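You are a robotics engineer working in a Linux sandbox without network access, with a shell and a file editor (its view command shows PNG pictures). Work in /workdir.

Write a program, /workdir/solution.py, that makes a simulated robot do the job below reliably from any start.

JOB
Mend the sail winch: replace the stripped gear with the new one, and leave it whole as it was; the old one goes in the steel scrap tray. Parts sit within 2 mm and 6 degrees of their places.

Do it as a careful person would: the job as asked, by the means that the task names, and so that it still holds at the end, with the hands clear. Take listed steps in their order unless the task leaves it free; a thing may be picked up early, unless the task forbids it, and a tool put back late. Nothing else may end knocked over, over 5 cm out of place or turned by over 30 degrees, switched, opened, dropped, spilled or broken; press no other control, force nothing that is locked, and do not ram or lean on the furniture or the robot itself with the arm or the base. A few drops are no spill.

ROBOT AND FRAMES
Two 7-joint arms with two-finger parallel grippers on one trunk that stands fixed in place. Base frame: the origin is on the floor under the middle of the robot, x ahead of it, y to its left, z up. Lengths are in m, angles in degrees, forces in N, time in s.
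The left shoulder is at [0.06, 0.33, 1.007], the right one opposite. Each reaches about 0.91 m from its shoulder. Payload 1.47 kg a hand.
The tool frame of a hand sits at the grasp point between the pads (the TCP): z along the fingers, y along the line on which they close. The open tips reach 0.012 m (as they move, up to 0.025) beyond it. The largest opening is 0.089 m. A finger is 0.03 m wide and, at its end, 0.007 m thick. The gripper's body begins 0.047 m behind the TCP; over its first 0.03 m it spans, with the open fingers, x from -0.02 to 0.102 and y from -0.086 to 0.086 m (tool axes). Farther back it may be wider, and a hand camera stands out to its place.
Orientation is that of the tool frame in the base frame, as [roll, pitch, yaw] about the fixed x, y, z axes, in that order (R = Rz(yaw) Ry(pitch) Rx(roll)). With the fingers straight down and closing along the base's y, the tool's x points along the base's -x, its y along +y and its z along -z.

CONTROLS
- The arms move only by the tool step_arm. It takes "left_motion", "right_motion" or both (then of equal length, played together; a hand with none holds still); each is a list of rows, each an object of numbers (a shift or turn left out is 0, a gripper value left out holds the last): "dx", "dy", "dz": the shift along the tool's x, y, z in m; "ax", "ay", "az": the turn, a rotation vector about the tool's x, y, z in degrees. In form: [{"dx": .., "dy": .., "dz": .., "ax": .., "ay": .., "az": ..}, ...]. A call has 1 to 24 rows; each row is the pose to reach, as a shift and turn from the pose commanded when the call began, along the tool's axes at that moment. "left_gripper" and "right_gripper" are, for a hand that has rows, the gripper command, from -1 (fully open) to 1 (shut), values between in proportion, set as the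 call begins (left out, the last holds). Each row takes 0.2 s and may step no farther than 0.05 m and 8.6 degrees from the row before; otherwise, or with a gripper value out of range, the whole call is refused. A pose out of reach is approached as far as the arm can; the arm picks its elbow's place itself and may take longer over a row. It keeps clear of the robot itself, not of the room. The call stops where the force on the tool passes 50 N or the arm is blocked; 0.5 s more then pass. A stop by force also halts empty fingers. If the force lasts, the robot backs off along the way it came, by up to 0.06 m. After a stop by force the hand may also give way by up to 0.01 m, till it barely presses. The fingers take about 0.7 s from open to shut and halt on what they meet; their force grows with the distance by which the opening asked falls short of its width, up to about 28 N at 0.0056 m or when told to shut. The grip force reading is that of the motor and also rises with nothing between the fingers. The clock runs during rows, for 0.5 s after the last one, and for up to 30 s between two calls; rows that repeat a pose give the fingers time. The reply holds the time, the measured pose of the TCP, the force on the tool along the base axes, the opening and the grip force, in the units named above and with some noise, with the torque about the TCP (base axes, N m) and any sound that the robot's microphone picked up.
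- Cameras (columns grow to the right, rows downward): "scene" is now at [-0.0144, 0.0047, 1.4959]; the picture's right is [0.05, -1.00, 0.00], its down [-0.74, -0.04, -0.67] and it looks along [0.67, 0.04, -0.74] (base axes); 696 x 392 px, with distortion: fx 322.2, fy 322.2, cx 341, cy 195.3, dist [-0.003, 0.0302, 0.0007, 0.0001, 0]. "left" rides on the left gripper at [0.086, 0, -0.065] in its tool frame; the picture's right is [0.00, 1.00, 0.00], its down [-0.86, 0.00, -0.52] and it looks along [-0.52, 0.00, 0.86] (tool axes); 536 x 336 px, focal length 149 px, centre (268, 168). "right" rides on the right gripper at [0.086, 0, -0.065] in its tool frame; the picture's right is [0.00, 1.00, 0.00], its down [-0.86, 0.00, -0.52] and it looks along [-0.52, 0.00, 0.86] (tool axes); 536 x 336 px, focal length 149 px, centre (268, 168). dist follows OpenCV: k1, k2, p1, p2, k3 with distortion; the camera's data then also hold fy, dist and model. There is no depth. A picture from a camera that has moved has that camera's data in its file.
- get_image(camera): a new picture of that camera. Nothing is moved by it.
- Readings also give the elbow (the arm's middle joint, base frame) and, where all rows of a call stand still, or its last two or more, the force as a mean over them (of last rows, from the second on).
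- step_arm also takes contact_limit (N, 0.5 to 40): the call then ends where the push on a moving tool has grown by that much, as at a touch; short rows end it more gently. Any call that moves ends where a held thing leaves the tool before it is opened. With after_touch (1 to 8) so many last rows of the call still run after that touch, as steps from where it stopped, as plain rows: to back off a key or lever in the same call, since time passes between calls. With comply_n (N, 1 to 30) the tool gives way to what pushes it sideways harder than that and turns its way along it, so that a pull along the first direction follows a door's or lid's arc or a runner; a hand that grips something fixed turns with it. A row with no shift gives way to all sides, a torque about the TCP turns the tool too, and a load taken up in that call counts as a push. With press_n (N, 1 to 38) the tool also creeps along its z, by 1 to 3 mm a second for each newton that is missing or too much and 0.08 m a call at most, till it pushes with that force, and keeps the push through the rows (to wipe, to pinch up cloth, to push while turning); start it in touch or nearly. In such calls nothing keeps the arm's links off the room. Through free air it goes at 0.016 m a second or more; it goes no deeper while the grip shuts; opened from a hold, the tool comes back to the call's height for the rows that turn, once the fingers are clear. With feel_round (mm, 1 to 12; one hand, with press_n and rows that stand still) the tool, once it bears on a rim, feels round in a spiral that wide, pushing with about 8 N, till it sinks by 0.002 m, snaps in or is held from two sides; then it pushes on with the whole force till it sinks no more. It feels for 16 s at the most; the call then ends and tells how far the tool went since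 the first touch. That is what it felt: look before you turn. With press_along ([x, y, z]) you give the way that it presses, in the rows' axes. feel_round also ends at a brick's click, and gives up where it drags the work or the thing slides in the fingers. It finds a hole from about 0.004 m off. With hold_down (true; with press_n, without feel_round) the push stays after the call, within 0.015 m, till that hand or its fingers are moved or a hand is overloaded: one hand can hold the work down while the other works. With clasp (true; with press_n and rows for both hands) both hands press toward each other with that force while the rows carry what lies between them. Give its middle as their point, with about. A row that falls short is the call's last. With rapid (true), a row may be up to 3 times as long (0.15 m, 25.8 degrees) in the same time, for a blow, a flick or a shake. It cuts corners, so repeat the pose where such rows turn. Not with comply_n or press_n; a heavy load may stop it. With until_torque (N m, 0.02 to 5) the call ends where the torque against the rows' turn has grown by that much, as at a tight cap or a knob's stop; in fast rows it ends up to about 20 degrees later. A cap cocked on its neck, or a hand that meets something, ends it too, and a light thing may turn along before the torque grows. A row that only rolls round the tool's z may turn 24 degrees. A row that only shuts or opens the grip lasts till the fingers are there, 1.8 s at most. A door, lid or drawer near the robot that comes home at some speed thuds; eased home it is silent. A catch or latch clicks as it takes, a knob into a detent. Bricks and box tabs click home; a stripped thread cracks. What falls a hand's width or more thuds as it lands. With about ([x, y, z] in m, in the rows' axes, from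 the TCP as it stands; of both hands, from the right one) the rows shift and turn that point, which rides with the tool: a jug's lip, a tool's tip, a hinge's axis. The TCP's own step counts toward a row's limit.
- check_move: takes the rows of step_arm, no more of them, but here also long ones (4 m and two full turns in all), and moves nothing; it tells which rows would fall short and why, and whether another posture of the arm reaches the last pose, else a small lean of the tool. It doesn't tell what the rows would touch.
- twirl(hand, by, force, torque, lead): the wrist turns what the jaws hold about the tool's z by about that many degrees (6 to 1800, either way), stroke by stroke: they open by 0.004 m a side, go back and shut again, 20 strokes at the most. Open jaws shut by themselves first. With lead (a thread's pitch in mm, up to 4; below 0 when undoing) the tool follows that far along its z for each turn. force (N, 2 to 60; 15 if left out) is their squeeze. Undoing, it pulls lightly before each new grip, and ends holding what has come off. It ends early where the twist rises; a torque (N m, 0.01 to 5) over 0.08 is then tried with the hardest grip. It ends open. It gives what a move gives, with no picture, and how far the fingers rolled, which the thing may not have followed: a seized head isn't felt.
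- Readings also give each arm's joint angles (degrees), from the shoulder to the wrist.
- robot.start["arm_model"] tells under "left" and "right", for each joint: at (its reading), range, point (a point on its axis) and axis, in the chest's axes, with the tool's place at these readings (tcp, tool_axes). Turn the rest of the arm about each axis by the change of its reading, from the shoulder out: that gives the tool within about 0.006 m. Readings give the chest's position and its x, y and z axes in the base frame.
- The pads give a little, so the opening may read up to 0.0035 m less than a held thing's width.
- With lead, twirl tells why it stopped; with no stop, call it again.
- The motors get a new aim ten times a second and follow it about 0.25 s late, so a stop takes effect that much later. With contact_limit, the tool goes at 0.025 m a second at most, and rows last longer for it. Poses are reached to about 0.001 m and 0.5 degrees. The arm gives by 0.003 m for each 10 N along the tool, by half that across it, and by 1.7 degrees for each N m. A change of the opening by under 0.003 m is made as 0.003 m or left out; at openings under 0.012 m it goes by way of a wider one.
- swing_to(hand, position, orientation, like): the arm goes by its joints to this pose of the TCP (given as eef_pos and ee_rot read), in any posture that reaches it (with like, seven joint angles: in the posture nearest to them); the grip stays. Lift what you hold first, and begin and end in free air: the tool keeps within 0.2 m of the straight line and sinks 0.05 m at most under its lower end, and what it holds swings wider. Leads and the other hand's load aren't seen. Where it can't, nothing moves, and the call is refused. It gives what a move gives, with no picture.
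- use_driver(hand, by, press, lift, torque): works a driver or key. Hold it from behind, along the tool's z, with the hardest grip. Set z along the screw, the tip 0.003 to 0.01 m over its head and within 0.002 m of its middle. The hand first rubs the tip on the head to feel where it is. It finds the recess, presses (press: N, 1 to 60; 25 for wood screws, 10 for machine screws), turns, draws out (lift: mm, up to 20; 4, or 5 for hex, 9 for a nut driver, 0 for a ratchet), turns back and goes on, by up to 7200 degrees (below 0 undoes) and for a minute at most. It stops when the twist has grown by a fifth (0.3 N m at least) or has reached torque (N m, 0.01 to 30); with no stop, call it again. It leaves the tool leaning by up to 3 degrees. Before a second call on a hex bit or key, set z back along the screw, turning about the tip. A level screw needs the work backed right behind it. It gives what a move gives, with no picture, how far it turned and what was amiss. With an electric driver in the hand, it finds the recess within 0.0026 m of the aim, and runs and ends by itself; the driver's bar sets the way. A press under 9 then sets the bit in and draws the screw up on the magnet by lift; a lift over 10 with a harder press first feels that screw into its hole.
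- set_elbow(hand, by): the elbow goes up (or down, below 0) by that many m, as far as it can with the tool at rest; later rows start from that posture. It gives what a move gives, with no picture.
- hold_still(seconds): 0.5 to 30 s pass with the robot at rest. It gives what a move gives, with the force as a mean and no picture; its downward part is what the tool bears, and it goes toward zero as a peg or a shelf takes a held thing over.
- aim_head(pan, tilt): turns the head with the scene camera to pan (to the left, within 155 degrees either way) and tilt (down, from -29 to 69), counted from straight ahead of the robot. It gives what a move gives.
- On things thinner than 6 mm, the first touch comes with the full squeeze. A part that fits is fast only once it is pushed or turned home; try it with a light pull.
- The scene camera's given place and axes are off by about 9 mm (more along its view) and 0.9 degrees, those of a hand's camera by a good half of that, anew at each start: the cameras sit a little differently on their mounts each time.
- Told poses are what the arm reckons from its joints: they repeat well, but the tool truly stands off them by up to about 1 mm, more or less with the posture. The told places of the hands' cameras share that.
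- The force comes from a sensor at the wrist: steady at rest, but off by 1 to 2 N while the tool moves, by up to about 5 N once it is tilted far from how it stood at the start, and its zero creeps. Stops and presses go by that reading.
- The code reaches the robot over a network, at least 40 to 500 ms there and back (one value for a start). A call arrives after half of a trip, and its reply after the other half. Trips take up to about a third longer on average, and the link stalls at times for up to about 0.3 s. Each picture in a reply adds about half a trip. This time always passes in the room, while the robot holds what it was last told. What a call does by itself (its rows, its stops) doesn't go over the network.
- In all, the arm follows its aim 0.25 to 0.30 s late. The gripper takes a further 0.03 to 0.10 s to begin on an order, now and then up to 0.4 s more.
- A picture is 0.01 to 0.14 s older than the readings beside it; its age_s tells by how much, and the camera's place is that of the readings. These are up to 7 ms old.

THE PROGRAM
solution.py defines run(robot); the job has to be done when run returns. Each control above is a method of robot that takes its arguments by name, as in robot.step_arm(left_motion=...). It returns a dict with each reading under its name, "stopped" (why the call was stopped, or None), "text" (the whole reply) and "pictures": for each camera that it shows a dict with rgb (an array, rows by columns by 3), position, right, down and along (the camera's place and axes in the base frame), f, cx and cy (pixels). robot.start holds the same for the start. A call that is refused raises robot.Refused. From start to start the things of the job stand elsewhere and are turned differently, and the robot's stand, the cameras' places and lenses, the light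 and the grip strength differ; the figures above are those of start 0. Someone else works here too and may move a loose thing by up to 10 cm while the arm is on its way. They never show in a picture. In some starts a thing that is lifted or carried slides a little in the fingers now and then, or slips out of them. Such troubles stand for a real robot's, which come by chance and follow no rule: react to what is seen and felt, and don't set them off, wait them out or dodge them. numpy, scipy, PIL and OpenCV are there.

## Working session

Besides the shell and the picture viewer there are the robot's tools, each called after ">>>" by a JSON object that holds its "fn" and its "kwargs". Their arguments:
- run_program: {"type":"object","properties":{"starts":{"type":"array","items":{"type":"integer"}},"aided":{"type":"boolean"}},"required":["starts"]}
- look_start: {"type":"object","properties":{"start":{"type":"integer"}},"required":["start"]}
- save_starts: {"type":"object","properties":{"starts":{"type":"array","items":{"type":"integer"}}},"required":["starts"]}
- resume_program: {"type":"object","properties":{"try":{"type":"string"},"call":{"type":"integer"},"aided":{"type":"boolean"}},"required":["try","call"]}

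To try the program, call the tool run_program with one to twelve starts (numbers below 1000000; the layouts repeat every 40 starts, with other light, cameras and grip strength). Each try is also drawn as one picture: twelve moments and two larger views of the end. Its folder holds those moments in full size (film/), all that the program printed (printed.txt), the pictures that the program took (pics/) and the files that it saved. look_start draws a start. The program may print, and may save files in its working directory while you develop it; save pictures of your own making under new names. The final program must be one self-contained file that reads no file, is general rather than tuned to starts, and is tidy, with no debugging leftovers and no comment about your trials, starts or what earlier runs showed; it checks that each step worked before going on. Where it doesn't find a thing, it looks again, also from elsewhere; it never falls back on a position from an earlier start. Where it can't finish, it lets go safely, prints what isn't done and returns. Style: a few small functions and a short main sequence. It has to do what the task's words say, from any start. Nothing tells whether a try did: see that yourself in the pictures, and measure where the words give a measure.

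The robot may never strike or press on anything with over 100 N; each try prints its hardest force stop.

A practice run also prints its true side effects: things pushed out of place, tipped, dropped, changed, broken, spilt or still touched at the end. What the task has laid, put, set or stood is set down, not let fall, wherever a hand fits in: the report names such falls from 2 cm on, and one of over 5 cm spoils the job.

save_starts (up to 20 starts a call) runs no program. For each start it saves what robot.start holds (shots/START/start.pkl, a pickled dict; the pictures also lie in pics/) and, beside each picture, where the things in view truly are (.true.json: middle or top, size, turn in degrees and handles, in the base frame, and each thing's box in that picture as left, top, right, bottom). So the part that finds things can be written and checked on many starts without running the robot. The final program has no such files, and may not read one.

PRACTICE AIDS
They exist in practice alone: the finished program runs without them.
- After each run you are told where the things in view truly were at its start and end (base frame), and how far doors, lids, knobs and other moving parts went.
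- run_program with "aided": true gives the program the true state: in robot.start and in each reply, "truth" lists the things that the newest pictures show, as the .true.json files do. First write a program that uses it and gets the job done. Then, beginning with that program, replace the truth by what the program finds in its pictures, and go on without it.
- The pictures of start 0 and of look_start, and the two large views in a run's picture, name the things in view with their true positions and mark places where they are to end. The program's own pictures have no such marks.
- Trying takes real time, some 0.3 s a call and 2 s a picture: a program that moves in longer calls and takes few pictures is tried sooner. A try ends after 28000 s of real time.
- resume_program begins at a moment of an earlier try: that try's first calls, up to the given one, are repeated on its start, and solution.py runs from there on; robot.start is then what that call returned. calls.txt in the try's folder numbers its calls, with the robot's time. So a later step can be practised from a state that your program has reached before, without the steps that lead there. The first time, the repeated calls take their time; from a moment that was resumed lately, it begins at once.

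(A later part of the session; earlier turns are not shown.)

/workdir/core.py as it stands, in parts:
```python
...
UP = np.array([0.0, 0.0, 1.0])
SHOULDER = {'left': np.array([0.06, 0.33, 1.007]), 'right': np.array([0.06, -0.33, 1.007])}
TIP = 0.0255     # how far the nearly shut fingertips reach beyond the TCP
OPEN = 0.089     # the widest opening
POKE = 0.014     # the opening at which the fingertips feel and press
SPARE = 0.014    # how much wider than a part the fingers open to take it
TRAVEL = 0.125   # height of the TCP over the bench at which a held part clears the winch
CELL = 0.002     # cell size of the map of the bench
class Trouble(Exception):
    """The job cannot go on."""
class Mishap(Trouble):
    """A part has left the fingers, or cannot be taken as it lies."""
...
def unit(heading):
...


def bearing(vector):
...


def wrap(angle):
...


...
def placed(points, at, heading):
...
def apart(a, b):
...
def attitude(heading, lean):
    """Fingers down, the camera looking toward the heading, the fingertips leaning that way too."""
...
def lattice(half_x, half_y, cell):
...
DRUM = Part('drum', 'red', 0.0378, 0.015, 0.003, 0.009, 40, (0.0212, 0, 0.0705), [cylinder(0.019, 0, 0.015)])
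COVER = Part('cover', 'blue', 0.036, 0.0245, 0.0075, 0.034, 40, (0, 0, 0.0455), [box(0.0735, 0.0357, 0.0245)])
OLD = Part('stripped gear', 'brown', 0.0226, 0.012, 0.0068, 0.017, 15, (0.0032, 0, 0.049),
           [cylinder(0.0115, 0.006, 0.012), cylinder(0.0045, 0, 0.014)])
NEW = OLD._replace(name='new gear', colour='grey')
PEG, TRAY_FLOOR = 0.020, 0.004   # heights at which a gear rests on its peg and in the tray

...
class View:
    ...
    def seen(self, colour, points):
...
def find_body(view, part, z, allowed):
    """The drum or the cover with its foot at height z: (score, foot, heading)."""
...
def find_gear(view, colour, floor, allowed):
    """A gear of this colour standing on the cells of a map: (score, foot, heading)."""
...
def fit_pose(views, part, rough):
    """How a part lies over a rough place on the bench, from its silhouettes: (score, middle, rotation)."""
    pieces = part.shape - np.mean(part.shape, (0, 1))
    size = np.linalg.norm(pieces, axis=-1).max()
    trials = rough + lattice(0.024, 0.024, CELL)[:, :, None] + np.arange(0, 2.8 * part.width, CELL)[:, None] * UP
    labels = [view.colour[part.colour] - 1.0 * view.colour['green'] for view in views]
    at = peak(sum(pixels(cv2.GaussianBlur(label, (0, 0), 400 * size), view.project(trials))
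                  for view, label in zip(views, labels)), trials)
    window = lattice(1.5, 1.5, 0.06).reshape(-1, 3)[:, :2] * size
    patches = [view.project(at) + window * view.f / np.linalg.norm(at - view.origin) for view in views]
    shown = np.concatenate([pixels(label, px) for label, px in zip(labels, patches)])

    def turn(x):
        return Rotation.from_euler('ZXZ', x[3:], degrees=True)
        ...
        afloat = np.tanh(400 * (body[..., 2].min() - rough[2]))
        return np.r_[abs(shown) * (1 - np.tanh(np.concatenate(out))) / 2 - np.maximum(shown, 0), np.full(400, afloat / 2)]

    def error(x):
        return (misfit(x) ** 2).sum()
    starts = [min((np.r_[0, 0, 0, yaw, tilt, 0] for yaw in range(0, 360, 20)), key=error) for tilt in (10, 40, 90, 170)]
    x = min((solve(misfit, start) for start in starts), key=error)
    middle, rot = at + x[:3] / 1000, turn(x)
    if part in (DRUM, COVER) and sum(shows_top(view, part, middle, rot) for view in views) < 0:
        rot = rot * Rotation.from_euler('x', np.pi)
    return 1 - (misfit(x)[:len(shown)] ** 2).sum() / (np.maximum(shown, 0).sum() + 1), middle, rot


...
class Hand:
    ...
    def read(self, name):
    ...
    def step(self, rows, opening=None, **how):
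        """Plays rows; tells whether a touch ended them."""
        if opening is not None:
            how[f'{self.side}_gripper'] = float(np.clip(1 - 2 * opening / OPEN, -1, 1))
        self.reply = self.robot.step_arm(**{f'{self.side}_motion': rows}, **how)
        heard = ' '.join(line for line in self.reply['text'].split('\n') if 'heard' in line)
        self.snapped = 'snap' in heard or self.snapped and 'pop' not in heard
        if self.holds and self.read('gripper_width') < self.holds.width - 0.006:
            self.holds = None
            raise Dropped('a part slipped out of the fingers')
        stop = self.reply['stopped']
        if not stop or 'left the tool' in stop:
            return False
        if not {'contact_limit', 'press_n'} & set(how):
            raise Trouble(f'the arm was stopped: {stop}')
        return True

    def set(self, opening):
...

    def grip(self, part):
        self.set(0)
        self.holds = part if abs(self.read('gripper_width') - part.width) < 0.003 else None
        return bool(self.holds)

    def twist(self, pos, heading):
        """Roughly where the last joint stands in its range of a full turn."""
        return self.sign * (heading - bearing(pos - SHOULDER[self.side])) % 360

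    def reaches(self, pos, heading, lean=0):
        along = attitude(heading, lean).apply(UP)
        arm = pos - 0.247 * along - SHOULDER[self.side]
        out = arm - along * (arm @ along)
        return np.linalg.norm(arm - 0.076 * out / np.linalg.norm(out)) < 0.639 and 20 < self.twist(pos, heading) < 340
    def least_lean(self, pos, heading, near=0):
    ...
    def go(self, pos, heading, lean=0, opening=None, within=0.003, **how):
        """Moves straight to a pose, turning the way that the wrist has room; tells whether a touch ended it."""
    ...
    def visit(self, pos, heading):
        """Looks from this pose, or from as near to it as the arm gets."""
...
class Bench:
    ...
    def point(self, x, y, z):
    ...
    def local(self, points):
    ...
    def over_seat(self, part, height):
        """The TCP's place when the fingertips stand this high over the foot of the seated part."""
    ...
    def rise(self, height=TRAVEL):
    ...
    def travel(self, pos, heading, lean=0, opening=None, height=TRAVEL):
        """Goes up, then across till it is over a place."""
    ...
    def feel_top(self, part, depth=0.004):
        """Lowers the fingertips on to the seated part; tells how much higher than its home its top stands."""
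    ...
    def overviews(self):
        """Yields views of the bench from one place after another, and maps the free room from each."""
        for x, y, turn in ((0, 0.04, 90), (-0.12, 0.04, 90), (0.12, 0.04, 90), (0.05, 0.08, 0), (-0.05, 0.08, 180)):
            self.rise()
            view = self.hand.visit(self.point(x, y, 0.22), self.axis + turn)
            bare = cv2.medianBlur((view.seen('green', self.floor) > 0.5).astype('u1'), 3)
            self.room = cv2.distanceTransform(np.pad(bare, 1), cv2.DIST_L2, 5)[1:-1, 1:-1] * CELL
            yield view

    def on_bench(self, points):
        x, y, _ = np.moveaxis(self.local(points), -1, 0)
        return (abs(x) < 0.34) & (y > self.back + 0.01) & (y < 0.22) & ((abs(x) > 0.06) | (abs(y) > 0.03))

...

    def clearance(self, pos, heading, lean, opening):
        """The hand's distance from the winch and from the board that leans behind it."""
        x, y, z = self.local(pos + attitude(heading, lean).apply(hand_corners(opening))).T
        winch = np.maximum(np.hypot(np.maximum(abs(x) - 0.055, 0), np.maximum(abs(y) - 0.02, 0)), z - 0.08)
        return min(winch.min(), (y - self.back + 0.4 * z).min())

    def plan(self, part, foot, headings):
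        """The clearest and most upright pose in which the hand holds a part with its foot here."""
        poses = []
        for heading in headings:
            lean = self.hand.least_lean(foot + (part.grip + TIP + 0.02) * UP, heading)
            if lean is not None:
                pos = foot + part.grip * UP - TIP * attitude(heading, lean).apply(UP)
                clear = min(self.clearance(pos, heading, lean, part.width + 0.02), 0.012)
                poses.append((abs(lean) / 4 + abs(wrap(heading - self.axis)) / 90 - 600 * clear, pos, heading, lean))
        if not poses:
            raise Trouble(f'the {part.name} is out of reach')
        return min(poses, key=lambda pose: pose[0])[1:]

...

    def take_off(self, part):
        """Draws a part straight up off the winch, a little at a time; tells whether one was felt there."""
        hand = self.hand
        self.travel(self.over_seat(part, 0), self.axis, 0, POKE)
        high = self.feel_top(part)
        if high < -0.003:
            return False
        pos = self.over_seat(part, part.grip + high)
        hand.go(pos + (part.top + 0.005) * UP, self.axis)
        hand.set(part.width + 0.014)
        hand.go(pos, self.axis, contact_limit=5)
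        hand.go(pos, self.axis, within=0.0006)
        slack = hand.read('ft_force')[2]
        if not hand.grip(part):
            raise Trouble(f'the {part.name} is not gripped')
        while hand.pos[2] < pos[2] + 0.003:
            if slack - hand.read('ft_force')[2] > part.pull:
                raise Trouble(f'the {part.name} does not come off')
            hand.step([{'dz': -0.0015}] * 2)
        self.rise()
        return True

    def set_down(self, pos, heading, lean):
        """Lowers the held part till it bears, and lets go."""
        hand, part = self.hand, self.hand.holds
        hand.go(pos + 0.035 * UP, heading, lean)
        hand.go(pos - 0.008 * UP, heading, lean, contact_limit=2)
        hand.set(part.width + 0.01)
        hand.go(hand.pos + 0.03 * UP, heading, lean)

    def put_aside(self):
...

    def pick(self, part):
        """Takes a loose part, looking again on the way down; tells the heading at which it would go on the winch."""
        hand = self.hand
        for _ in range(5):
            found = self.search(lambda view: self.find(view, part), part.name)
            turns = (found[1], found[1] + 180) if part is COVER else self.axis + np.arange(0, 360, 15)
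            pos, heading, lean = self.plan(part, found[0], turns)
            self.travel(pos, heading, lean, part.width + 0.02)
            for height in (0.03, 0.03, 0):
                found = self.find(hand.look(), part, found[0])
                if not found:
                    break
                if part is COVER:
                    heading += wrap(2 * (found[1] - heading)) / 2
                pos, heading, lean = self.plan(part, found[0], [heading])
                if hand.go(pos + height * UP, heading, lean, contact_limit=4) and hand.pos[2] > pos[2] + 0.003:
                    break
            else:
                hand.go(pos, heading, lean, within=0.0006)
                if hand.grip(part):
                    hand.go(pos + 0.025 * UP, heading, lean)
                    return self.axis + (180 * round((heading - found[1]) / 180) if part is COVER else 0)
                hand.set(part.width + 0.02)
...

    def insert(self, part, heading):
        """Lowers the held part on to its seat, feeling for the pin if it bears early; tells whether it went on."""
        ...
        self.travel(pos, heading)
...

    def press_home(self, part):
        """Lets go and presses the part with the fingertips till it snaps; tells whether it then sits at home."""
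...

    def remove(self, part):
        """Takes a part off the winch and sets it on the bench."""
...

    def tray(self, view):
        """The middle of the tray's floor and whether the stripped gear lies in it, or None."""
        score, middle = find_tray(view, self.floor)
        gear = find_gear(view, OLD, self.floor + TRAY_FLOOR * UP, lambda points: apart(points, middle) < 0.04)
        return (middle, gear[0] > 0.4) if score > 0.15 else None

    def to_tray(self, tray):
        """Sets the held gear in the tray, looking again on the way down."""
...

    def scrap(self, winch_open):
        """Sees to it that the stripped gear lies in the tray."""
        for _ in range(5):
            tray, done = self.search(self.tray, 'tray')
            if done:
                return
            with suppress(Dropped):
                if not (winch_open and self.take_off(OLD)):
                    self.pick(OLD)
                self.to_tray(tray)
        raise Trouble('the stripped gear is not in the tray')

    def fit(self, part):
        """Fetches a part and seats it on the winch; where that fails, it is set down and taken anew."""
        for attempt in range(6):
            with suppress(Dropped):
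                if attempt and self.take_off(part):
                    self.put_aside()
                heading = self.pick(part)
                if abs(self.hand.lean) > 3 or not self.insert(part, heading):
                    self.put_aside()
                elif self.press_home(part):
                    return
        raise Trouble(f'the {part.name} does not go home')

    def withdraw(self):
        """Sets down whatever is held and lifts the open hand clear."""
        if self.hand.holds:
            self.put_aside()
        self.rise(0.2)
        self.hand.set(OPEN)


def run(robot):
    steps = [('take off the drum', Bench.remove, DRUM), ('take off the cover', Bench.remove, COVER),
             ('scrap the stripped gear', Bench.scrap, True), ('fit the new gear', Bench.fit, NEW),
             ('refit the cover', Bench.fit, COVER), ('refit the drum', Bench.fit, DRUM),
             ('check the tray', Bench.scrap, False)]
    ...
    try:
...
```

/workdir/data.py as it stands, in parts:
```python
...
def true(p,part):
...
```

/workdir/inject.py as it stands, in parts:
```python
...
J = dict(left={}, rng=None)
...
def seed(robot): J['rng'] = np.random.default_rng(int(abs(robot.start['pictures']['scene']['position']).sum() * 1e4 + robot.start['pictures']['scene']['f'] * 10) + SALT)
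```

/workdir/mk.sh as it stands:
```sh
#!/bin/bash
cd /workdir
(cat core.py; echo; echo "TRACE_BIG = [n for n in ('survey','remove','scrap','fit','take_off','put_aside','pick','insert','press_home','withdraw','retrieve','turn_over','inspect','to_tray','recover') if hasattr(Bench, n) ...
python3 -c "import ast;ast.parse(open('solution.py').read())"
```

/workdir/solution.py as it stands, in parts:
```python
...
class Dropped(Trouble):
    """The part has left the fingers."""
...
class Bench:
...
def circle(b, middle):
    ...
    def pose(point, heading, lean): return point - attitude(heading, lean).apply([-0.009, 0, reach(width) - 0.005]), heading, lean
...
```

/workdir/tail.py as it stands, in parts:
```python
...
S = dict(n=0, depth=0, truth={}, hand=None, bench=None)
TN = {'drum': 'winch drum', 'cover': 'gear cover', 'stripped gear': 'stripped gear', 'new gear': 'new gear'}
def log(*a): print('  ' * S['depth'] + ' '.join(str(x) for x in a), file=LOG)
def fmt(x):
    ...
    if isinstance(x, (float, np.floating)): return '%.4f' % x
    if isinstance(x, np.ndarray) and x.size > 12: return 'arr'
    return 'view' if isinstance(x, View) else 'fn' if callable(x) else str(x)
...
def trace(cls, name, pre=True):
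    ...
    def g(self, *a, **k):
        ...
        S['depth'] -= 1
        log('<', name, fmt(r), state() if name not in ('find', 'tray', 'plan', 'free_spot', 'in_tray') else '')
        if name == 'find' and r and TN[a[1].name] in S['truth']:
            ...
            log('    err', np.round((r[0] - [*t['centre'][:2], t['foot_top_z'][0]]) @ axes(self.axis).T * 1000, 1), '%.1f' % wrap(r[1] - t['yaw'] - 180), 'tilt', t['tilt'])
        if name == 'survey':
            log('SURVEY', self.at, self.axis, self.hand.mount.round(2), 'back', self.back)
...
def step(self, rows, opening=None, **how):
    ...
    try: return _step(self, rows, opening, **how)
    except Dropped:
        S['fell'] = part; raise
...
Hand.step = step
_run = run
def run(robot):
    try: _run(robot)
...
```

```bash
cd /workdir && python3 - <<'E'
s=open('/workdir/core.py').read()
def rep(a,b,n=1):
    global s
    assert s.count(a)==n,(a,s.count(a))
    s=s.replace(a,b)
def between(a,b,new):
    global s
    i=s.index(a); j=s.index(b,i)
    s=s[:i]+new+s[j:]
rep("PEG, TRAY_FLOOR =","GEARS = OLD, NEW\nPEG, TRAY_FLOOR =")
rep("""    trials = rough + lattice(0.024, 0.024, CELL)[:, :, None] + np.arange(0, 2.8 * part.width, CELL)[:, None] * UP
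""","""    heights = np.arange(0, 0.036 if part in GEARS else 0.11, CELL)
    trials = rough + lattice(0.024, 0.024, CELL)[:, :, None] + heights[:, None] * UP
""")
rep("if part in (DRUM, COVER) and sum(","if part not in GEARS and sum(")
rep("""        if self.holds and self.read('gripper_width') < self.holds.width - 0.006:
            self.holds = None
            raise Dropped(""","""        if self.holds and self.read('gripper_width') < 0.7 * self.holds.width:
            self.holds = None
            raise Mishap(""")
between("    def grip(self, part):","    def twist(",'''    def grip(self, part):
        """Shuts the fingers on a part, and opens them again if it is not there; tells whether it is held."""
        self.set(0)
        if self.read('gripper_width') > 0.3 * part.width:
            self.holds = part._replace(width=self.read('gripper_width'))
        else:
            self.set(part.width + SPARE)
        return bool(self.holds)

    def raise_elbow(self):
        self.reply = self.robot.set_elbow(hand=self.side, by=0.2)

''')
rep("""            self.rise()
            view = self.hand.visit(self.point(x, y, 0.22), self.axis + turn)
            bare = cv2.medianBlur((view.seen('green', self.floor) > 0.5).astype('u1'), 3)
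            self.room = cv2.distanceTransform(np.pad(bare, 1), cv2.DIST_L2, 5)[1:-1, 1:-1] * CELL
            yield view
""","""            self.rise()
            self.view = self.hand.visit(self.point(x, y, 0.22), self.axis + turn)
            bare = cv2.medianBlur((self.view.seen('green', self.floor) > 0.5).astype('u1'), 3)
            self.room = cv2.distanceTransform(np.pad(bare, 1), cv2.DIST_L2, 5)[1:-1, 1:-1] * CELL
            yield self.view
""")
between("    def on_bench(","    def clearance(",'''    def circle(self, place, height):
        """Yields views of a place from four sides, keeping away from the board."""
        for heading in bearing(SHOULDER[self.hand.side] - place) + np.array([-135, -45, 45, 135]):
            x, y, _ = self.local(place - 0.04 * unit(heading))
            yield self.hand.visit(self.point(x, max(y, self.back + 0.09), height), heading)

    def may_lie(self, part, points):
        """Where a loose part is looked for: before the board, and a gear not among the winch's own."""
        x, y, _ = np.moveaxis(self.local(points), -1, 0)
        off_winch = (abs(x) > 0.06) | (abs(y) > 0.03) | (part not in GEARS)
        return off_winch & (abs(x) < 0.34) & (y > self.back + 0.01) & (y < 0.22)

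    def find(self, view, part, near=None):
        """The (foot, heading) of a part that stands upright in this view, or None."""
        def allowed(points):
            return self.may_lie(part, points) & (near is None or apart(points, near) < 0.03)
        if part is NEW:
            score, foot, heading = find_gear(view, 'white', self.floor + PEG * UP, allowed)
            if view.seen('brown', foot - 0.008 * UP + lattice(0.024, 0.024, CELL)).mean() < 0.25:
                score, foot, heading = find_gear(view, 'white', self.floor, allowed)
        else:
            score, foot, heading = find_body(view, part, self.at[2], allowed)
        return (foot, heading) if score > 0.55 else None

    def search(self, finder, name):
        for view in self.overviews():
            found = finder(view)
            if found is not None:
                return found
        raise Mishap(f'the {name} is not found')

    def study(self, part):
        """Looks from all sides at one likely place after another till a fallen part fits: (middle, rotation)."""
        tried = []

        def allowed(points):
            return self.may_lie(part, points) & np.all([apart(points, place) > 0.015 for place in tried], 0)
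        for view in self.overviews():
            if part in GEARS:
                score, place, _ = find_gear(view, part.colour, self.floor, allowed)
            else:
                score, place, _ = find_body(view, part, self.at[2], allowed)
            if score > 0.1:
                tried.append(place)
                score, middle, rot = fit_pose(list(self.circle(place, 0.105 if part in GEARS else 0.145)), part, place)
                if score > 0.7:
                    return middle, rot
        raise Trouble(f'the {part.name} is lost')

''')
between("    def plan(","    def take_off(",'''    def crowding(self, part, tips, heading):
        """How much of the bench under the open fingers is taken up by other things."""
        finger = lattice(0.016, 0.004, CELL) + [0, (part.width + SPARE) / 2 + 0.004, 0]
        under = placed(np.array([finger, -finger]), tips, heading)
        free = self.view.seen('green', under) + self.view.seen(part.colour, under)
        return 1 - free.mean() if tips[2] < self.at[2] + PEG else 0

    def plan(self, part, foot, headings, corner=0, toward=np.zeros(3)):
        """The clearest and most upright pose in which the hand holds a part with its foot here."""
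        tips, poses = foot + part.grip * UP, []
        for heading in headings:
            lean = self.hand.least_lean(tips + (TIP + 0.02) * UP, heading)
            if lean is not None:
                pos = tips - attitude(heading, lean).apply([-corner, 0, TIP])
                clear = min(self.clearance(pos, heading, lean, part.width + 0.02), 0.012)
                cost = abs(lean) / 4 + abs(wrap(heading - self.axis)) / 90 - 600 * clear - toward @ unit(heading)
                poses.append((cost + 10 * self.crowding(part, tips, heading), pos, heading, lean))
        if not poses:
            raise Trouble(f'the {part.name} is out of reach')
        return min(poses, key=lambda pose: pose[0])[1:]

    def free_spot(self, level=False):
        """Bare bench near the winch where the upright hand has room, or by the front edge for a level hand."""
        cost = apart(self.floor, self.point(0, 0.05, 0)) - 6 * np.minimum(self.room, 0.062)
        if level:
            cost += 4 * np.maximum(0.09 - self.local(self.floor)[..., 1], 0)
            cost += 4 * np.maximum(0.5 - apart(self.floor, SHOULDER[self.hand.side]), 0)
        for i in np.argsort(cost, axis=None):
            spot = self.floor.reshape(-1, 3)[i]
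            if (self.room.flat[i] > 0.04 and self.hand.reaches(spot + TRAVEL * UP, self.axis)
                    and self.clearance(spot + 0.027 * UP, self.axis, 0, 0.055) > 0.015):
                self.room = np.minimum(self.room, apart(self.floor, spot) - 0.04)
                return spot
        raise Trouble('there is no free room on the bench')

''')
between("    def take_off(","    def set_down(",'''    def take_off(self, part):
        """Draws a part straight up off the winch, a little at a time; tells how high it sat, or None if not there."""
        hand = self.hand
        self.travel(self.over_seat(part, 0), self.axis, 0, POKE, height=0.145)
        high = self.feel_top(part)
        if high < -0.003:
            return None
        pos = self.over_seat(part, part.grip + high)
        hand.go(pos + (part.top + 0.005) * UP, self.axis)
        hand.set(part.width + SPARE)
        if hand.go(pos, self.axis, contact_limit=5) and hand.pos[2] > pos[2] + 0.002:
            return None
        hand.go(pos, self.axis, within=0.0006)
        slack = hand.read('ft_force')[2]
        if not hand.grip(part):
            return None
        while hand.pos[2] < pos[2] + 0.003:
            if slack - hand.read('ft_force')[2] > part.pull:
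                hand.set(part.width + SPARE)
                raise Trouble(f'the {part.name} does not come off')
            hand.step([{'dz': -0.0015}] * 2)
        self.rise(max(TRAVEL, TRAVEL + high))
        return high

''')
between("    def pick(","    def insert(",'''    def seize(self, part, pos, heading, lean):
        """Lowers the fingers round a loose part, as far as they get, and lifts it; tells whether it is held true."""
        hand = self.hand
        short = hand.go(pos, heading, lean, contact_limit=4)
        if short:
            further = 2.6 * (hand.read('gripper_width') - 0.018) ** 2   # what the tips gain in reach as they shut
            pos = hand.pos + (further + 0.001) * UP
        hand.go(pos, heading, lean, within=0.0006)
        if not hand.grip(part):
            raise Mishap(f'the {part.name} is not gripped')
        hand.go(pos + 0.025 * UP, heading, lean)
        return not short and abs(lean) < 3 and abs(hand.holds.width - part.width) < 0.003

    def pick(self, part):
        """Takes an upright part, looking again on the way down; tells the heading at which it goes on the winch."""
        hand = self.hand
        for _ in range(4):
            found = self.search(lambda view: self.find(view, part), part.name)
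            turns = (found[1], found[1] + 180) if part is COVER else self.axis + np.arange(0, 360, 15)
            pos, heading, lean = self.plan(part, found[0], turns)
            self.travel(pos, heading, lean, part.width + SPARE)
            for look in range(3):
                found = self.find(hand.look(), part, found[0])
                if not found:
                    break
                if part is COVER:
                    heading += wrap(2 * (found[1] - heading)) / 2
                pos, heading, lean = self.plan(part, found[0], [heading])
                if look < 2 and hand.go(pos + 0.03 * UP, heading, lean, contact_limit=4):
                    raise Mishap(f'the {part.name} is hemmed in')
            else:
                if self.seize(part, pos, heading, lean):
                    return self.axis + (180 * round((heading - found[1]) / 180) if part is COVER else 0)
                self.put_aside()
        raise Mishap(f'the {part.name} is not gripped')

    def grab(self, part, middle, rot):
        """Takes a part as it lies, by a corner of the fingertips; tells the lean that brings it nearest to upright."""
        up, turns = rot.apply(UP), self.axis + np.arange(0, 360, 10)
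        if part is COVER:
            part, turns = part._replace(width=0.0735), bearing(rot.apply([1, 0, 0])) + np.array([90, 270])
        pos, heading, lean = self.plan(part, middle - (part.grip + 0.004) * UP, turns, CORNER, -20 * up)
        self.travel(pos, heading, lean, part.width + SPARE, height=0.145)
        self.seize(part, pos, heading, lean)
        self.rise(max(TRAVEL, pos[2] - self.at[2] + 0.03))
        tilt = 180 if up[2] < -0.8 else np.degrees(np.arctan2(-up @ unit(heading), up[2]))
        return max(lean - max(tilt, 0), -78)

    def stand_up(self, part, shift):
        """Turns a fallen part over till it stands upright on the bench; with shift, moves it in any case."""
        for _ in range(6):
            middle, rot = self.study(part)
            if not shift and rot.apply(UP)[2] > 0.97 and middle[2] < self.at[2] + part.top:
                return
            lean, spot, shift = self.grab(part, middle, rot), self.free_spot(level=True), False
            heading = bearing(SHOULDER[self.hand.side] - spot)
            self.travel(spot, heading)
            self.hand.raise_elbow()
            self.set_down(spot - attitude(heading, lean).apply([-CORNER, 0, TIP - 0.004]) + 0.008 * UP, heading, lean)
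            self.rise()
            self.hand.raise_elbow()
        raise Trouble(f'the {part.name} does not stand')

''')
rep("TRAVEL = 0.125 ","CORNER = 0.009   # how far from the fingertips' middle a part is held to be turned over\nTRAVEL = 0.125 ")
between("    def remove(","    def tray(",'''    def remove(self, part, shift=False):
        """Gets a part from the winch, or from where it fell, to stand upright on the bench."""
        for _ in range(4):
            with suppress(Mishap):
                next(self.overviews())
                high = self.take_off(part)
                if high is not None:
                    self.put_aside()
                if high is None or high > 0.003:
                    self.stand_up(part, shift)
                return
        raise Trouble(f'the {part.name} cannot be held')

''')
rep("find_gear(view, OLD, self.floor + TRAY","find_gear(view, OLD.colour, self.floor + TRAY")
between("    def scrap(","def run(",'''    def scrap(self, winch_open):
        """Sees to it that the stripped gear lies in the tray."""
        for _ in range(5):
            tray, done = self.search(self.tray, 'tray')
            if done:
                return
            with suppress(Mishap):
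                if not winch_open or self.take_off(OLD) is None:
                    middle, rot = self.study(OLD)
                    if apart(middle, tray) < 0.04:
                        return
                    self.grab(OLD, middle, rot)
                self.to_tray(tray)
        raise Trouble('the stripped gear is not in the tray')

    def fit(self, part):
        """Fetches a part and seats it on the winch; where that fails, it is stood on the bench and taken anew."""
        for attempt in range(6):
            if attempt:
                self.remove(part, shift=attempt > 1)
            with suppress(Mishap):
                if not self.insert(part, self.pick(part)):
                    self.put_aside()
                elif self.press_home(part):
                    return
        raise Trouble(f'the {part.name} does not go home')

    def withdraw(self):
        """Sets down whatever is held and lifts the open hand clear."""
        with suppress(Trouble, self.hand.robot.Refused):
            if self.hand.holds:
                self.put_aside()
            self.rise(0.2)
            self.hand.set(OPEN)


''')
open('/workdir/core.py','w').write(s)

t=open('/workdir/tail.py').read().replace('except Dropped','except Mishap')
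t=t.replace("        if name == 'survey':","""        if name == 'study':
            t = S['truth'].get(TN[a[0].name]); up = r[1].apply(UP)
            log('    POSE', np.round(self.local(r[0]) * 1000), 'tilt %.0f' % np.degrees(np.arccos(up[2])), t and ('true', np.round(self.local(np.array(t['centre'])) * 1000).tolist(), t['tilt']))
        if name == 'survey':""")
t=t.replace("    if isinstance(x, np.ndarray) and","    if isinstance(x, Rotation): return 'rot'\n    if isinstance(x, np.ndarray) and")
t=t.replace("_run = run\n","""_fit_pose = fit_pose
def fit_pose(views, part, rough):
    r = _fit_pose(views, part, rough)
    log('FIT', part.name, 'at', np.round(S['bench'].local(rough) * 1000), 'score %.2f' % r[0], 'views to', S['n'] - 1)
    return r
_run = run
""")
open('/workdir/tail.py','w').write(t)
m=open('/workdir/mk.sh').read().replace("'retrieve','turn_over','inspect'","'study','grab','stand_up'").replace("'in_tray'","'seize'")
open('/workdir/mk.sh','w').write(m)
E
cat > sm.sh <<'E'
#!/bin/bash
# short summary of logs
for d in "$@"; do echo "== $d $(grep -h SURVEYERR $d/log.txt | cut -c10-) picks=$(grep -c '> pick' $d/log.txt) felt=$(grep -c feel_round $d/log.txt) $(tail -1 $d/log.txt | cut -c1-10) elbow $(grep -oE 'e=\[[^]]*\]' $d/log.txt | tr -d 'e=[]' | awk 'NR==1{a=b=$1} {if($1<a)a=$1; if($1>b)b=$1} END{print a,b}')"
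grep -hE '^ *! (fit|remove|scrap|pick|insert|seize|grab|study|put_aside|to_tray|take_off|survey|set_down)|< find None|< tray None|grip False|seize False|insert False|press_home False|Traceback|LANDED|INJECT|POSE|FIT.*score 0.[0-6]|crack|leant|passed|blocked' $d/log.txt | tr -s ' ' | sed -e 's/ h=.*//' -e "s/Mishap('a part slipped out of the fingers')/slip/" | cut -c1-120 | uniq | head -${N:-8}; cat $d/printed.txt 2>/dev/null | head -5; done
E
cat > x5.py <<'E'
SALT = 1
_main = run
def run(robot):
    seed(robot); rng = J['rng']
    part = (DRUM, COVER, OLD, NEW, NEW)[rng.integers(5)]
    J['left'] = {part.name: rng.uniform(0.06, 0.2) if part in GEARS else rng.uniform(0.04, 0.1)}
    _main(robot)
E
awk 'length>120' core.py; wc -l core.py; ./mk.sh && cat inject.py x5.py >> solution.py
```

```text
        return np.r_[abs(shown) * (1 - np.tanh(np.concatenate(out))) / 2 - np.maximum(shown, 0), np.full(400, afloat / 2)]
    return facing * (red[4:9, 4:9].min() / np.median(red) - 0.7 if part is DRUM else view.seen('grey', face).mean() - 0.2)
806 core.py
```

>>> {"fn": "run_program", "kwargs": {"starts": [70,62,80,81,82,83,84,88], "aided": true}}

```text
start 70: the program ran to its end; ended at 177 s after 105 calls; force stops 0; side effects: sw gear old was dropped, not set down; picture: runs/022_start70/film.png
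truly, at the start (base frame, m): new gear middle [0.571, -0.102, 0.767], turned -92.0 degrees; gear cover middle [0.655, -0.08, 0.798], turned -90.0 degrees; winch drum middle [0.655, -0.059, 0.818], turned -90.0 degrees; steel scrap tray top [0.675, 0.08, 0.744], turned -90.0 degrees; peg block middle [0.571, -0.102, 0.755], turned -92.0 degrees; battery hatch middle [0.582, 0.259, 0.751], turned -90.0 degrees
truly, at the end (base frame, m): new gear middle [0.571, -0.102, 0.767], turned -92.0 degrees; gear cover middle [0.581, -0.198, 0.752], turned -90.0 degrees; winch drum middle [0.556, 0.012, 0.747], turned -90.0 degrees; stripped gear middle [0.629, -0.003, 0.748], turned -104.0 degrees; steel scrap tray top [0.675, 0.08, 0.744], turned -90.0 degrees; battery hatch middle [0.582, 0.259, 0.751], turned -90.0 degrees; crystal holder middle [0.695, 0.217, 0.761], turned -90.0 degrees; steel scrap tray middle [0.675, 0.08, 0.75], turned -90.0 degrees; crystal block middle [0.695, 0.217, 0.748], turned -90.0 degrees; radio module middle [0.69, 0.285, 0.754], turned -90.0 degrees; peg block middle [0.571, -0.102, 0.755], turned -92.0 degrees; cream radio set middle [0.701, 0.455, 0.787], turned -90.0 degrees; leaflet middle [0.874, -0.153, 0.873], turned -83.0 degrees
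Stopped: the stripped gear is out of reach. Not done: scrap the stripped gear, fit the new gear, refit the cover, refit the drum, check the tray.

start 62: the program ran to its end; ended at 897 s after 434 calls; force stops 0; side effects: none; picture: runs/022_start62/film.png
truly, at the start (base frame, m): new gear middle [0.627, -0.278, 0.767], turned -83.0 degrees; gear cover middle [0.655, -0.08, 0.798], turned -90.0 degrees; winch drum middle [0.655, -0.059, 0.818], turned -90.0 degrees; steel scrap tray top [0.675, 0.08, 0.744], turned -90.0 degrees; battery hatch middle [0.582, 0.259, 0.751], turned -90.0 degrees; crystal holder middle [0.695, 0.217, 0.761], turned -90.0 degrees; steel scrap tray middle [0.675, 0.08, 0.75], turned -90.0 degrees; crystal block middle [0.695, 0.217, 0.748], turned -90.0 degrees; radio module middle [0.69, 0.285, 0.754], turned -90.0 degrees
truly, at the end (base frame, m): new gear middle [0.655, -0.077, 0.796], turned -47.0 degrees; gear cover middle [0.655, -0.08, 0.798], turned -90.0 degrees; winch drum middle [0.655, -0.059, 0.818], turned -10.0 degrees; stripped gear middle [0.676, 0.082, 0.751], turned 0.0 degrees; steel scrap tray top [0.676, 0.08, 0.744], turned -90.0 degrees; steel scrap tray middle [0.676, 0.08, 0.75], turned -90.0 degrees; leaflet middle [0.866, -0.025, 0.873], turned -99.0 degrees; peg block middle [0.628, -0.278, 0.755], turned -83.0 degrees; crystal holder middle [0.695, 0.217, 0.761], turned -90.0 degrees; crystal block middle [0.695, 0.217, 0.748], turned -90.0 degrees; battery hatch middle [0.582, 0.259, 0.751], turned -90.0 degrees; radio module middle [0.69, 0.285, 0.754], turned -90.0 degrees

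start 80: the program ran to its end; ended at 158 s after 92 calls; force stops 0; side effects: none; picture: runs/022_start80/film.png
truly, at the start (base frame, m): new gear middle [0.68, -0.199, 0.767], turned -56.0 degrees; gear cover middle [0.655, -0.03, 0.798], turned -90.0 degrees; winch drum middle [0.655, -0.009, 0.818], turned -90.0 degrees; steel scrap tray top [0.675, 0.13, 0.744], turned -90.0 degrees; battery hatch middle [0.582, 0.309, 0.751], turned -90.0 degrees
truly, at the end (base frame, m): new gear middle [0.68, -0.199, 0.767], turned -56.0 degrees; gear cover middle [0.552, -0.119, 0.752], turned -90.0 degrees; winch drum middle [0.549, -0.032, 0.747], turned -90.0 degrees; stripped gear middle [0.559, 0.064, 0.747], turned 40.0 degrees; steel scrap tray top [0.675, 0.13, 0.744], turned -90.0 degrees; steel scrap tray middle [0.675, 0.13, 0.75], turned -90.0 degrees; crystal holder middle [0.695, 0.267, 0.761], turned -90.0 degrees; battery hatch middle [0.582, 0.309, 0.751], turned -90.0 degrees; crystal block middle [0.695, 0.267, 0.748], turned -90.0 degrees; leaflet middle [0.868, -0.011, 0.873], turned -96.0 degrees; peg block middle [0.68, -0.199, 0.755], turned -56.0 degrees; radio module middle [0.69, 0.335, 0.754], turned -90.0 degrees
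Stopped: a place is out of reach. Not done: scrap the stripped gear, fit the new gear, refit the cover, refit the drum, check the tray.

start 81: the program ran to its end; ended at 183 s after 113 calls; force stops 0; side effects: sw cover is still touched; picture: runs/022_start81/film.png
truly, at the start (base frame, m): new gear middle [0.667, -0.246, 0.767], turned -59.0 degrees; gear cover middle [0.705, -0.08, 0.798], turned -90.0 degrees; winch drum middle [0.705, -0.059, 0.818], turned -90.0 degrees; steel scrap tray top [0.725, 0.08, 0.744], turned -90.0 degrees; battery hatch middle [0.632, 0.259, 0.751], turned -90.0 degrees; peg block middle [0.667, -0.246, 0.755], turned -59.0 degrees; crystal holder middle [0.745, 0.217, 0.761], turned -90.0 degrees; steel scrap tray middle [0.725, 0.08, 0.75], turned -90.0 degrees; crystal block middle [0.745, 0.217, 0.748], turned -90.0 degrees
truly, at the end (base frame, m): new gear middle [0.667, -0.246, 0.767], turned -59.0 degrees; gear cover middle [0.695, -0.026, 0.787], turned -64.0 degrees; winch drum middle [0.599, -0.074, 0.747], turned -90.0 degrees; stripped gear middle [0.705, -0.077, 0.796], turned -82.0 degrees; steel scrap tray top [0.725, 0.08, 0.744], turned -90.0 degrees; steel scrap tray middle [0.725, 0.08, 0.75], turned -90.0 degrees; leaflet middle [0.893, -0.146, 0.873], turned -93.0 degrees; peg block middle [0.667, -0.246, 0.755], turned -59.0 degrees; crystal holder middle [0.745, 0.217, 0.761], turned -90.0 degrees; crystal block middle [0.745, 0.217, 0.748], turned -90.0 degrees; battery hatch middle [0.632, 0.259, 0.751], turned -90.0 degrees; radio module middle [0.74, 0.285, 0.754], turned -90.0 degrees
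Stopped: the arm was stopped: stopped in row 1 (right hand): the arm was blocked (hand on something outside); the commanded pose is now the measured one. Not done: take off the cover, scrap the stripped gear, fit the new gear, refit the cover, refit the drum, check the tray.

start 82: the program ran to its end; ended at 301 s after 200 calls; force stops 0; side effects: none; picture: runs/022_start82/film.png
truly, at the start (base frame, m): new gear middle [0.595, -0.223, 0.767], turned -84.0 degrees; gear cover middle [0.655, -0.03, 0.798], turned -90.0 degrees; winch drum middle [0.655, -0.009, 0.818], turned -90.0 degrees; steel scrap tray top [0.57, -0.113, 0.744], turned -139.0 degrees; peg block middle [0.595, -0.223, 0.755], turned -84.0 degrees; steel scrap tray middle [0.57, -0.113, 0.75], turned -139.0 degrees; battery hatch middle [0.582, 0.309, 0.751], turned -90.0 degrees
truly, at the end (base frame, m): new gear middle [0.655, -0.027, 0.796], turned -84.0 degrees; gear cover middle [0.655, -0.03, 0.798], turned -90.0 degrees; winch drum middle [0.655, -0.009, 0.818], turned 1.0 degrees; stripped gear middle [0.571, -0.111, 0.751], turned -105.0 degrees; steel scrap tray top [0.57, -0.113, 0.744], turned -139.0 degrees; steel scrap tray middle [0.57, -0.113, 0.75], turned -139.0 degrees; peg block middle [0.593, -0.223, 0.755], turned -84.0 degrees; leaflet middle [0.886, -0.069, 0.873], turned -94.0 degrees; crystal holder middle [0.695, 0.267, 0.761], turned -90.0 degrees; crystal block middle [0.695, 0.267, 0.748], turned -90.0 degrees; battery hatch middle [0.582, 0.309, 0.751], turned -90.0 degrees; radio module middle [0.69, 0.335, 0.754], turned -90.0 degrees

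start 83: the program ran to its end; ended at 366 s after 223 calls; force stops 0; side effects: none; picture: runs/022_start83/film.png
truly, at the start (base frame, m): new gear middle [0.623, -0.24, 0.767], turned -115.0 degrees; gear cover middle [0.655, -0.08, 0.798], turned -90.0 degrees; winch drum middle [0.655, -0.059, 0.818], turned -90.0 degrees; steel scrap tray top [0.675, 0.08, 0.744], turned -90.0 degrees; peg block middle [0.623, -0.24, 0.755], turned -115.0 degrees; battery hatch middle [0.582, 0.259, 0.751], turned -90.0 degrees; steel scrap tray middle [0.675, 0.08, 0.75], turned -90.0 degrees; crystal holder middle [0.695, 0.217, 0.761], turned -90.0 degrees; crystal block middle [0.695, 0.217, 0.748], turned -90.0 degrees; radio module middle [0.69, 0.285, 0.754], turned -90.0 degrees
truly, at the end (base frame, m): new gear middle [0.533, -0.178, 0.748], turned 92.0 degrees; gear cover middle [0.555, 0.013, 0.752], turned -90.0 degrees; winch drum middle [0.549, -0.083, 0.747], turned -90.0 degrees; stripped gear middle [0.674, 0.08, 0.751], turned 34.0 degrees; steel scrap tray top [0.675, 0.08, 0.744], turned -90.0 degrees; peg block middle [0.622, -0.24, 0.755], turned -115.0 degrees; steel scrap tray middle [0.675, 0.08, 0.75], turned -90.0 degrees; leaflet middle [0.857, -0.093, 0.873], turned -90.0 degrees; crystal holder middle [0.695, 0.217, 0.761], turned -90.0 degrees; crystal block middle [0.695, 0.217, 0.748], turned -90.0 degrees; battery hatch middle [0.582, 0.259, 0.751], turned -90.0 degrees; radio module middle [0.69, 0.285, 0.754], turned -90.0 degrees
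Stopped: a place is out of reach. Not done: fit the new gear, refit the cover, refit the drum, check the tray.

start 84: the program ran to its end; ended at 438 s after 269 calls; force stops 0; side effects: none; picture: runs/022_start84/film.png
truly, at the start (base frame, m): new gear middle [0.621, -0.248, 0.767], turned -64.0 degrees; gear cover middle [0.705, -0.13, 0.798], turned -90.0 degrees; winch drum middle [0.705, -0.109, 0.818], turned -90.0 degrees; steel scrap tray top [0.617, -0.077, 0.744], turned 4.0 degrees; steel scrap tray middle [0.617, -0.077, 0.75], turned 4.0 degrees; battery hatch middle [0.632, 0.209, 0.751], turned -90.0 degrees; crystal holder middle [0.745, 0.167, 0.761], turned -90.0 degrees; crystal block middle [0.745, 0.167, 0.748], turned -90.0 degrees; radio module middle [0.74, 0.235, 0.754], turned -90.0 degrees; peg block middle [0.621, -0.248, 0.755], turned -64.0 degrees
truly, at the end (base frame, m): new gear middle [0.705, -0.127, 0.796], turned -64.0 degrees; gear cover middle [0.705, -0.13, 0.798], turned -90.0 degrees; winch drum middle [0.705, -0.109, 0.818], turned -54.0 degrees; stripped gear middle [0.617, -0.076, 0.751], turned -180.0 degrees; steel scrap tray top [0.617, -0.077, 0.744], turned 4.0 degrees; steel scrap tray middle [0.617, -0.077, 0.75], turned 4.0 degrees; peg block middle [0.621, -0.248, 0.755], turned -64.0 degrees; leaflet middle [0.923, -0.091, 0.873], turned -88.0 degrees; crystal holder middle [0.745, 0.167, 0.761], turned -90.0 degrees; crystal block middle [0.745, 0.167, 0.748], turned -90.0 degrees; battery hatch middle [0.632, 0.209, 0.751], turned -90.0 degrees; radio module middle [0.74, 0.235, 0.754], turned -90.0 degrees

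start 88: the program ran to its end; ended at 476 s after 238 calls; force stops 0; side effects: none; picture: runs/022_start88/film.png
truly, at the start (base frame, m): new gear middle [0.648, 0.279, 0.767], turned -17.0 degrees; gear cover middle [0.52, 0.406, 0.798], turned -45.0 degrees; winch drum middle [0.505, 0.421, 0.818], turned -45.0 degrees; steel scrap tray top [0.439, 0.489, 0.744], turned -121.0 degrees; steel scrap tray middle [0.439, 0.489, 0.75], turned -121.0 degrees; crystal holder middle [0.338, 0.645, 0.761], turned -45.0 degrees; crystal block middle [0.338, 0.645, 0.748], turned -45.0 degrees; battery hatch middle [0.229, 0.595, 0.751], turned -45.0 degrees; radio module middle [0.287, 0.689, 0.754], turned -45.0 degrees; leaflet middle [0.722, 0.496, 0.873], turned -47.0 degrees; peg block middle [0.648, 0.279, 0.755], turned -17.0 degrees
truly, at the end (base frame, m): new gear middle [0.575, 0.35, 0.751], turned -66.0 degrees; gear cover middle [0.525, 0.271, 0.752], turned -45.0 degrees; winch drum middle [0.456, 0.32, 0.747], turned -45.0 degrees; stripped gear middle [0.438, 0.49, 0.751], turned 105.0 degrees; steel scrap tray top [0.439, 0.489, 0.744], turned -121.0 degrees; steel scrap tray middle [0.439, 0.489, 0.75], turned -121.0 degrees; door middle [0.369, -0.44, 0.999], turned to 0.0 degrees (shut 0.0, open 100.0); crystal block middle [0.338, 0.645, 0.748], turned -45.0 degrees; leaflet middle [0.722, 0.496, 0.873], turned -47.0 degrees; peg block middle [0.648, 0.279, 0.755], turned -17.0 degrees; cream radio set middle [0.174, 0.817, 0.787], turned -45.0 degrees
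truly, parts that move: door turns from 0 (shut) to 100 (open) degrees: 0 at the start, 0 to 0 on the way, 0 at the end
Stopped: the new gear is lost. Not done: fit the new gear, refit the cover, refit the drum, check the tray.
```

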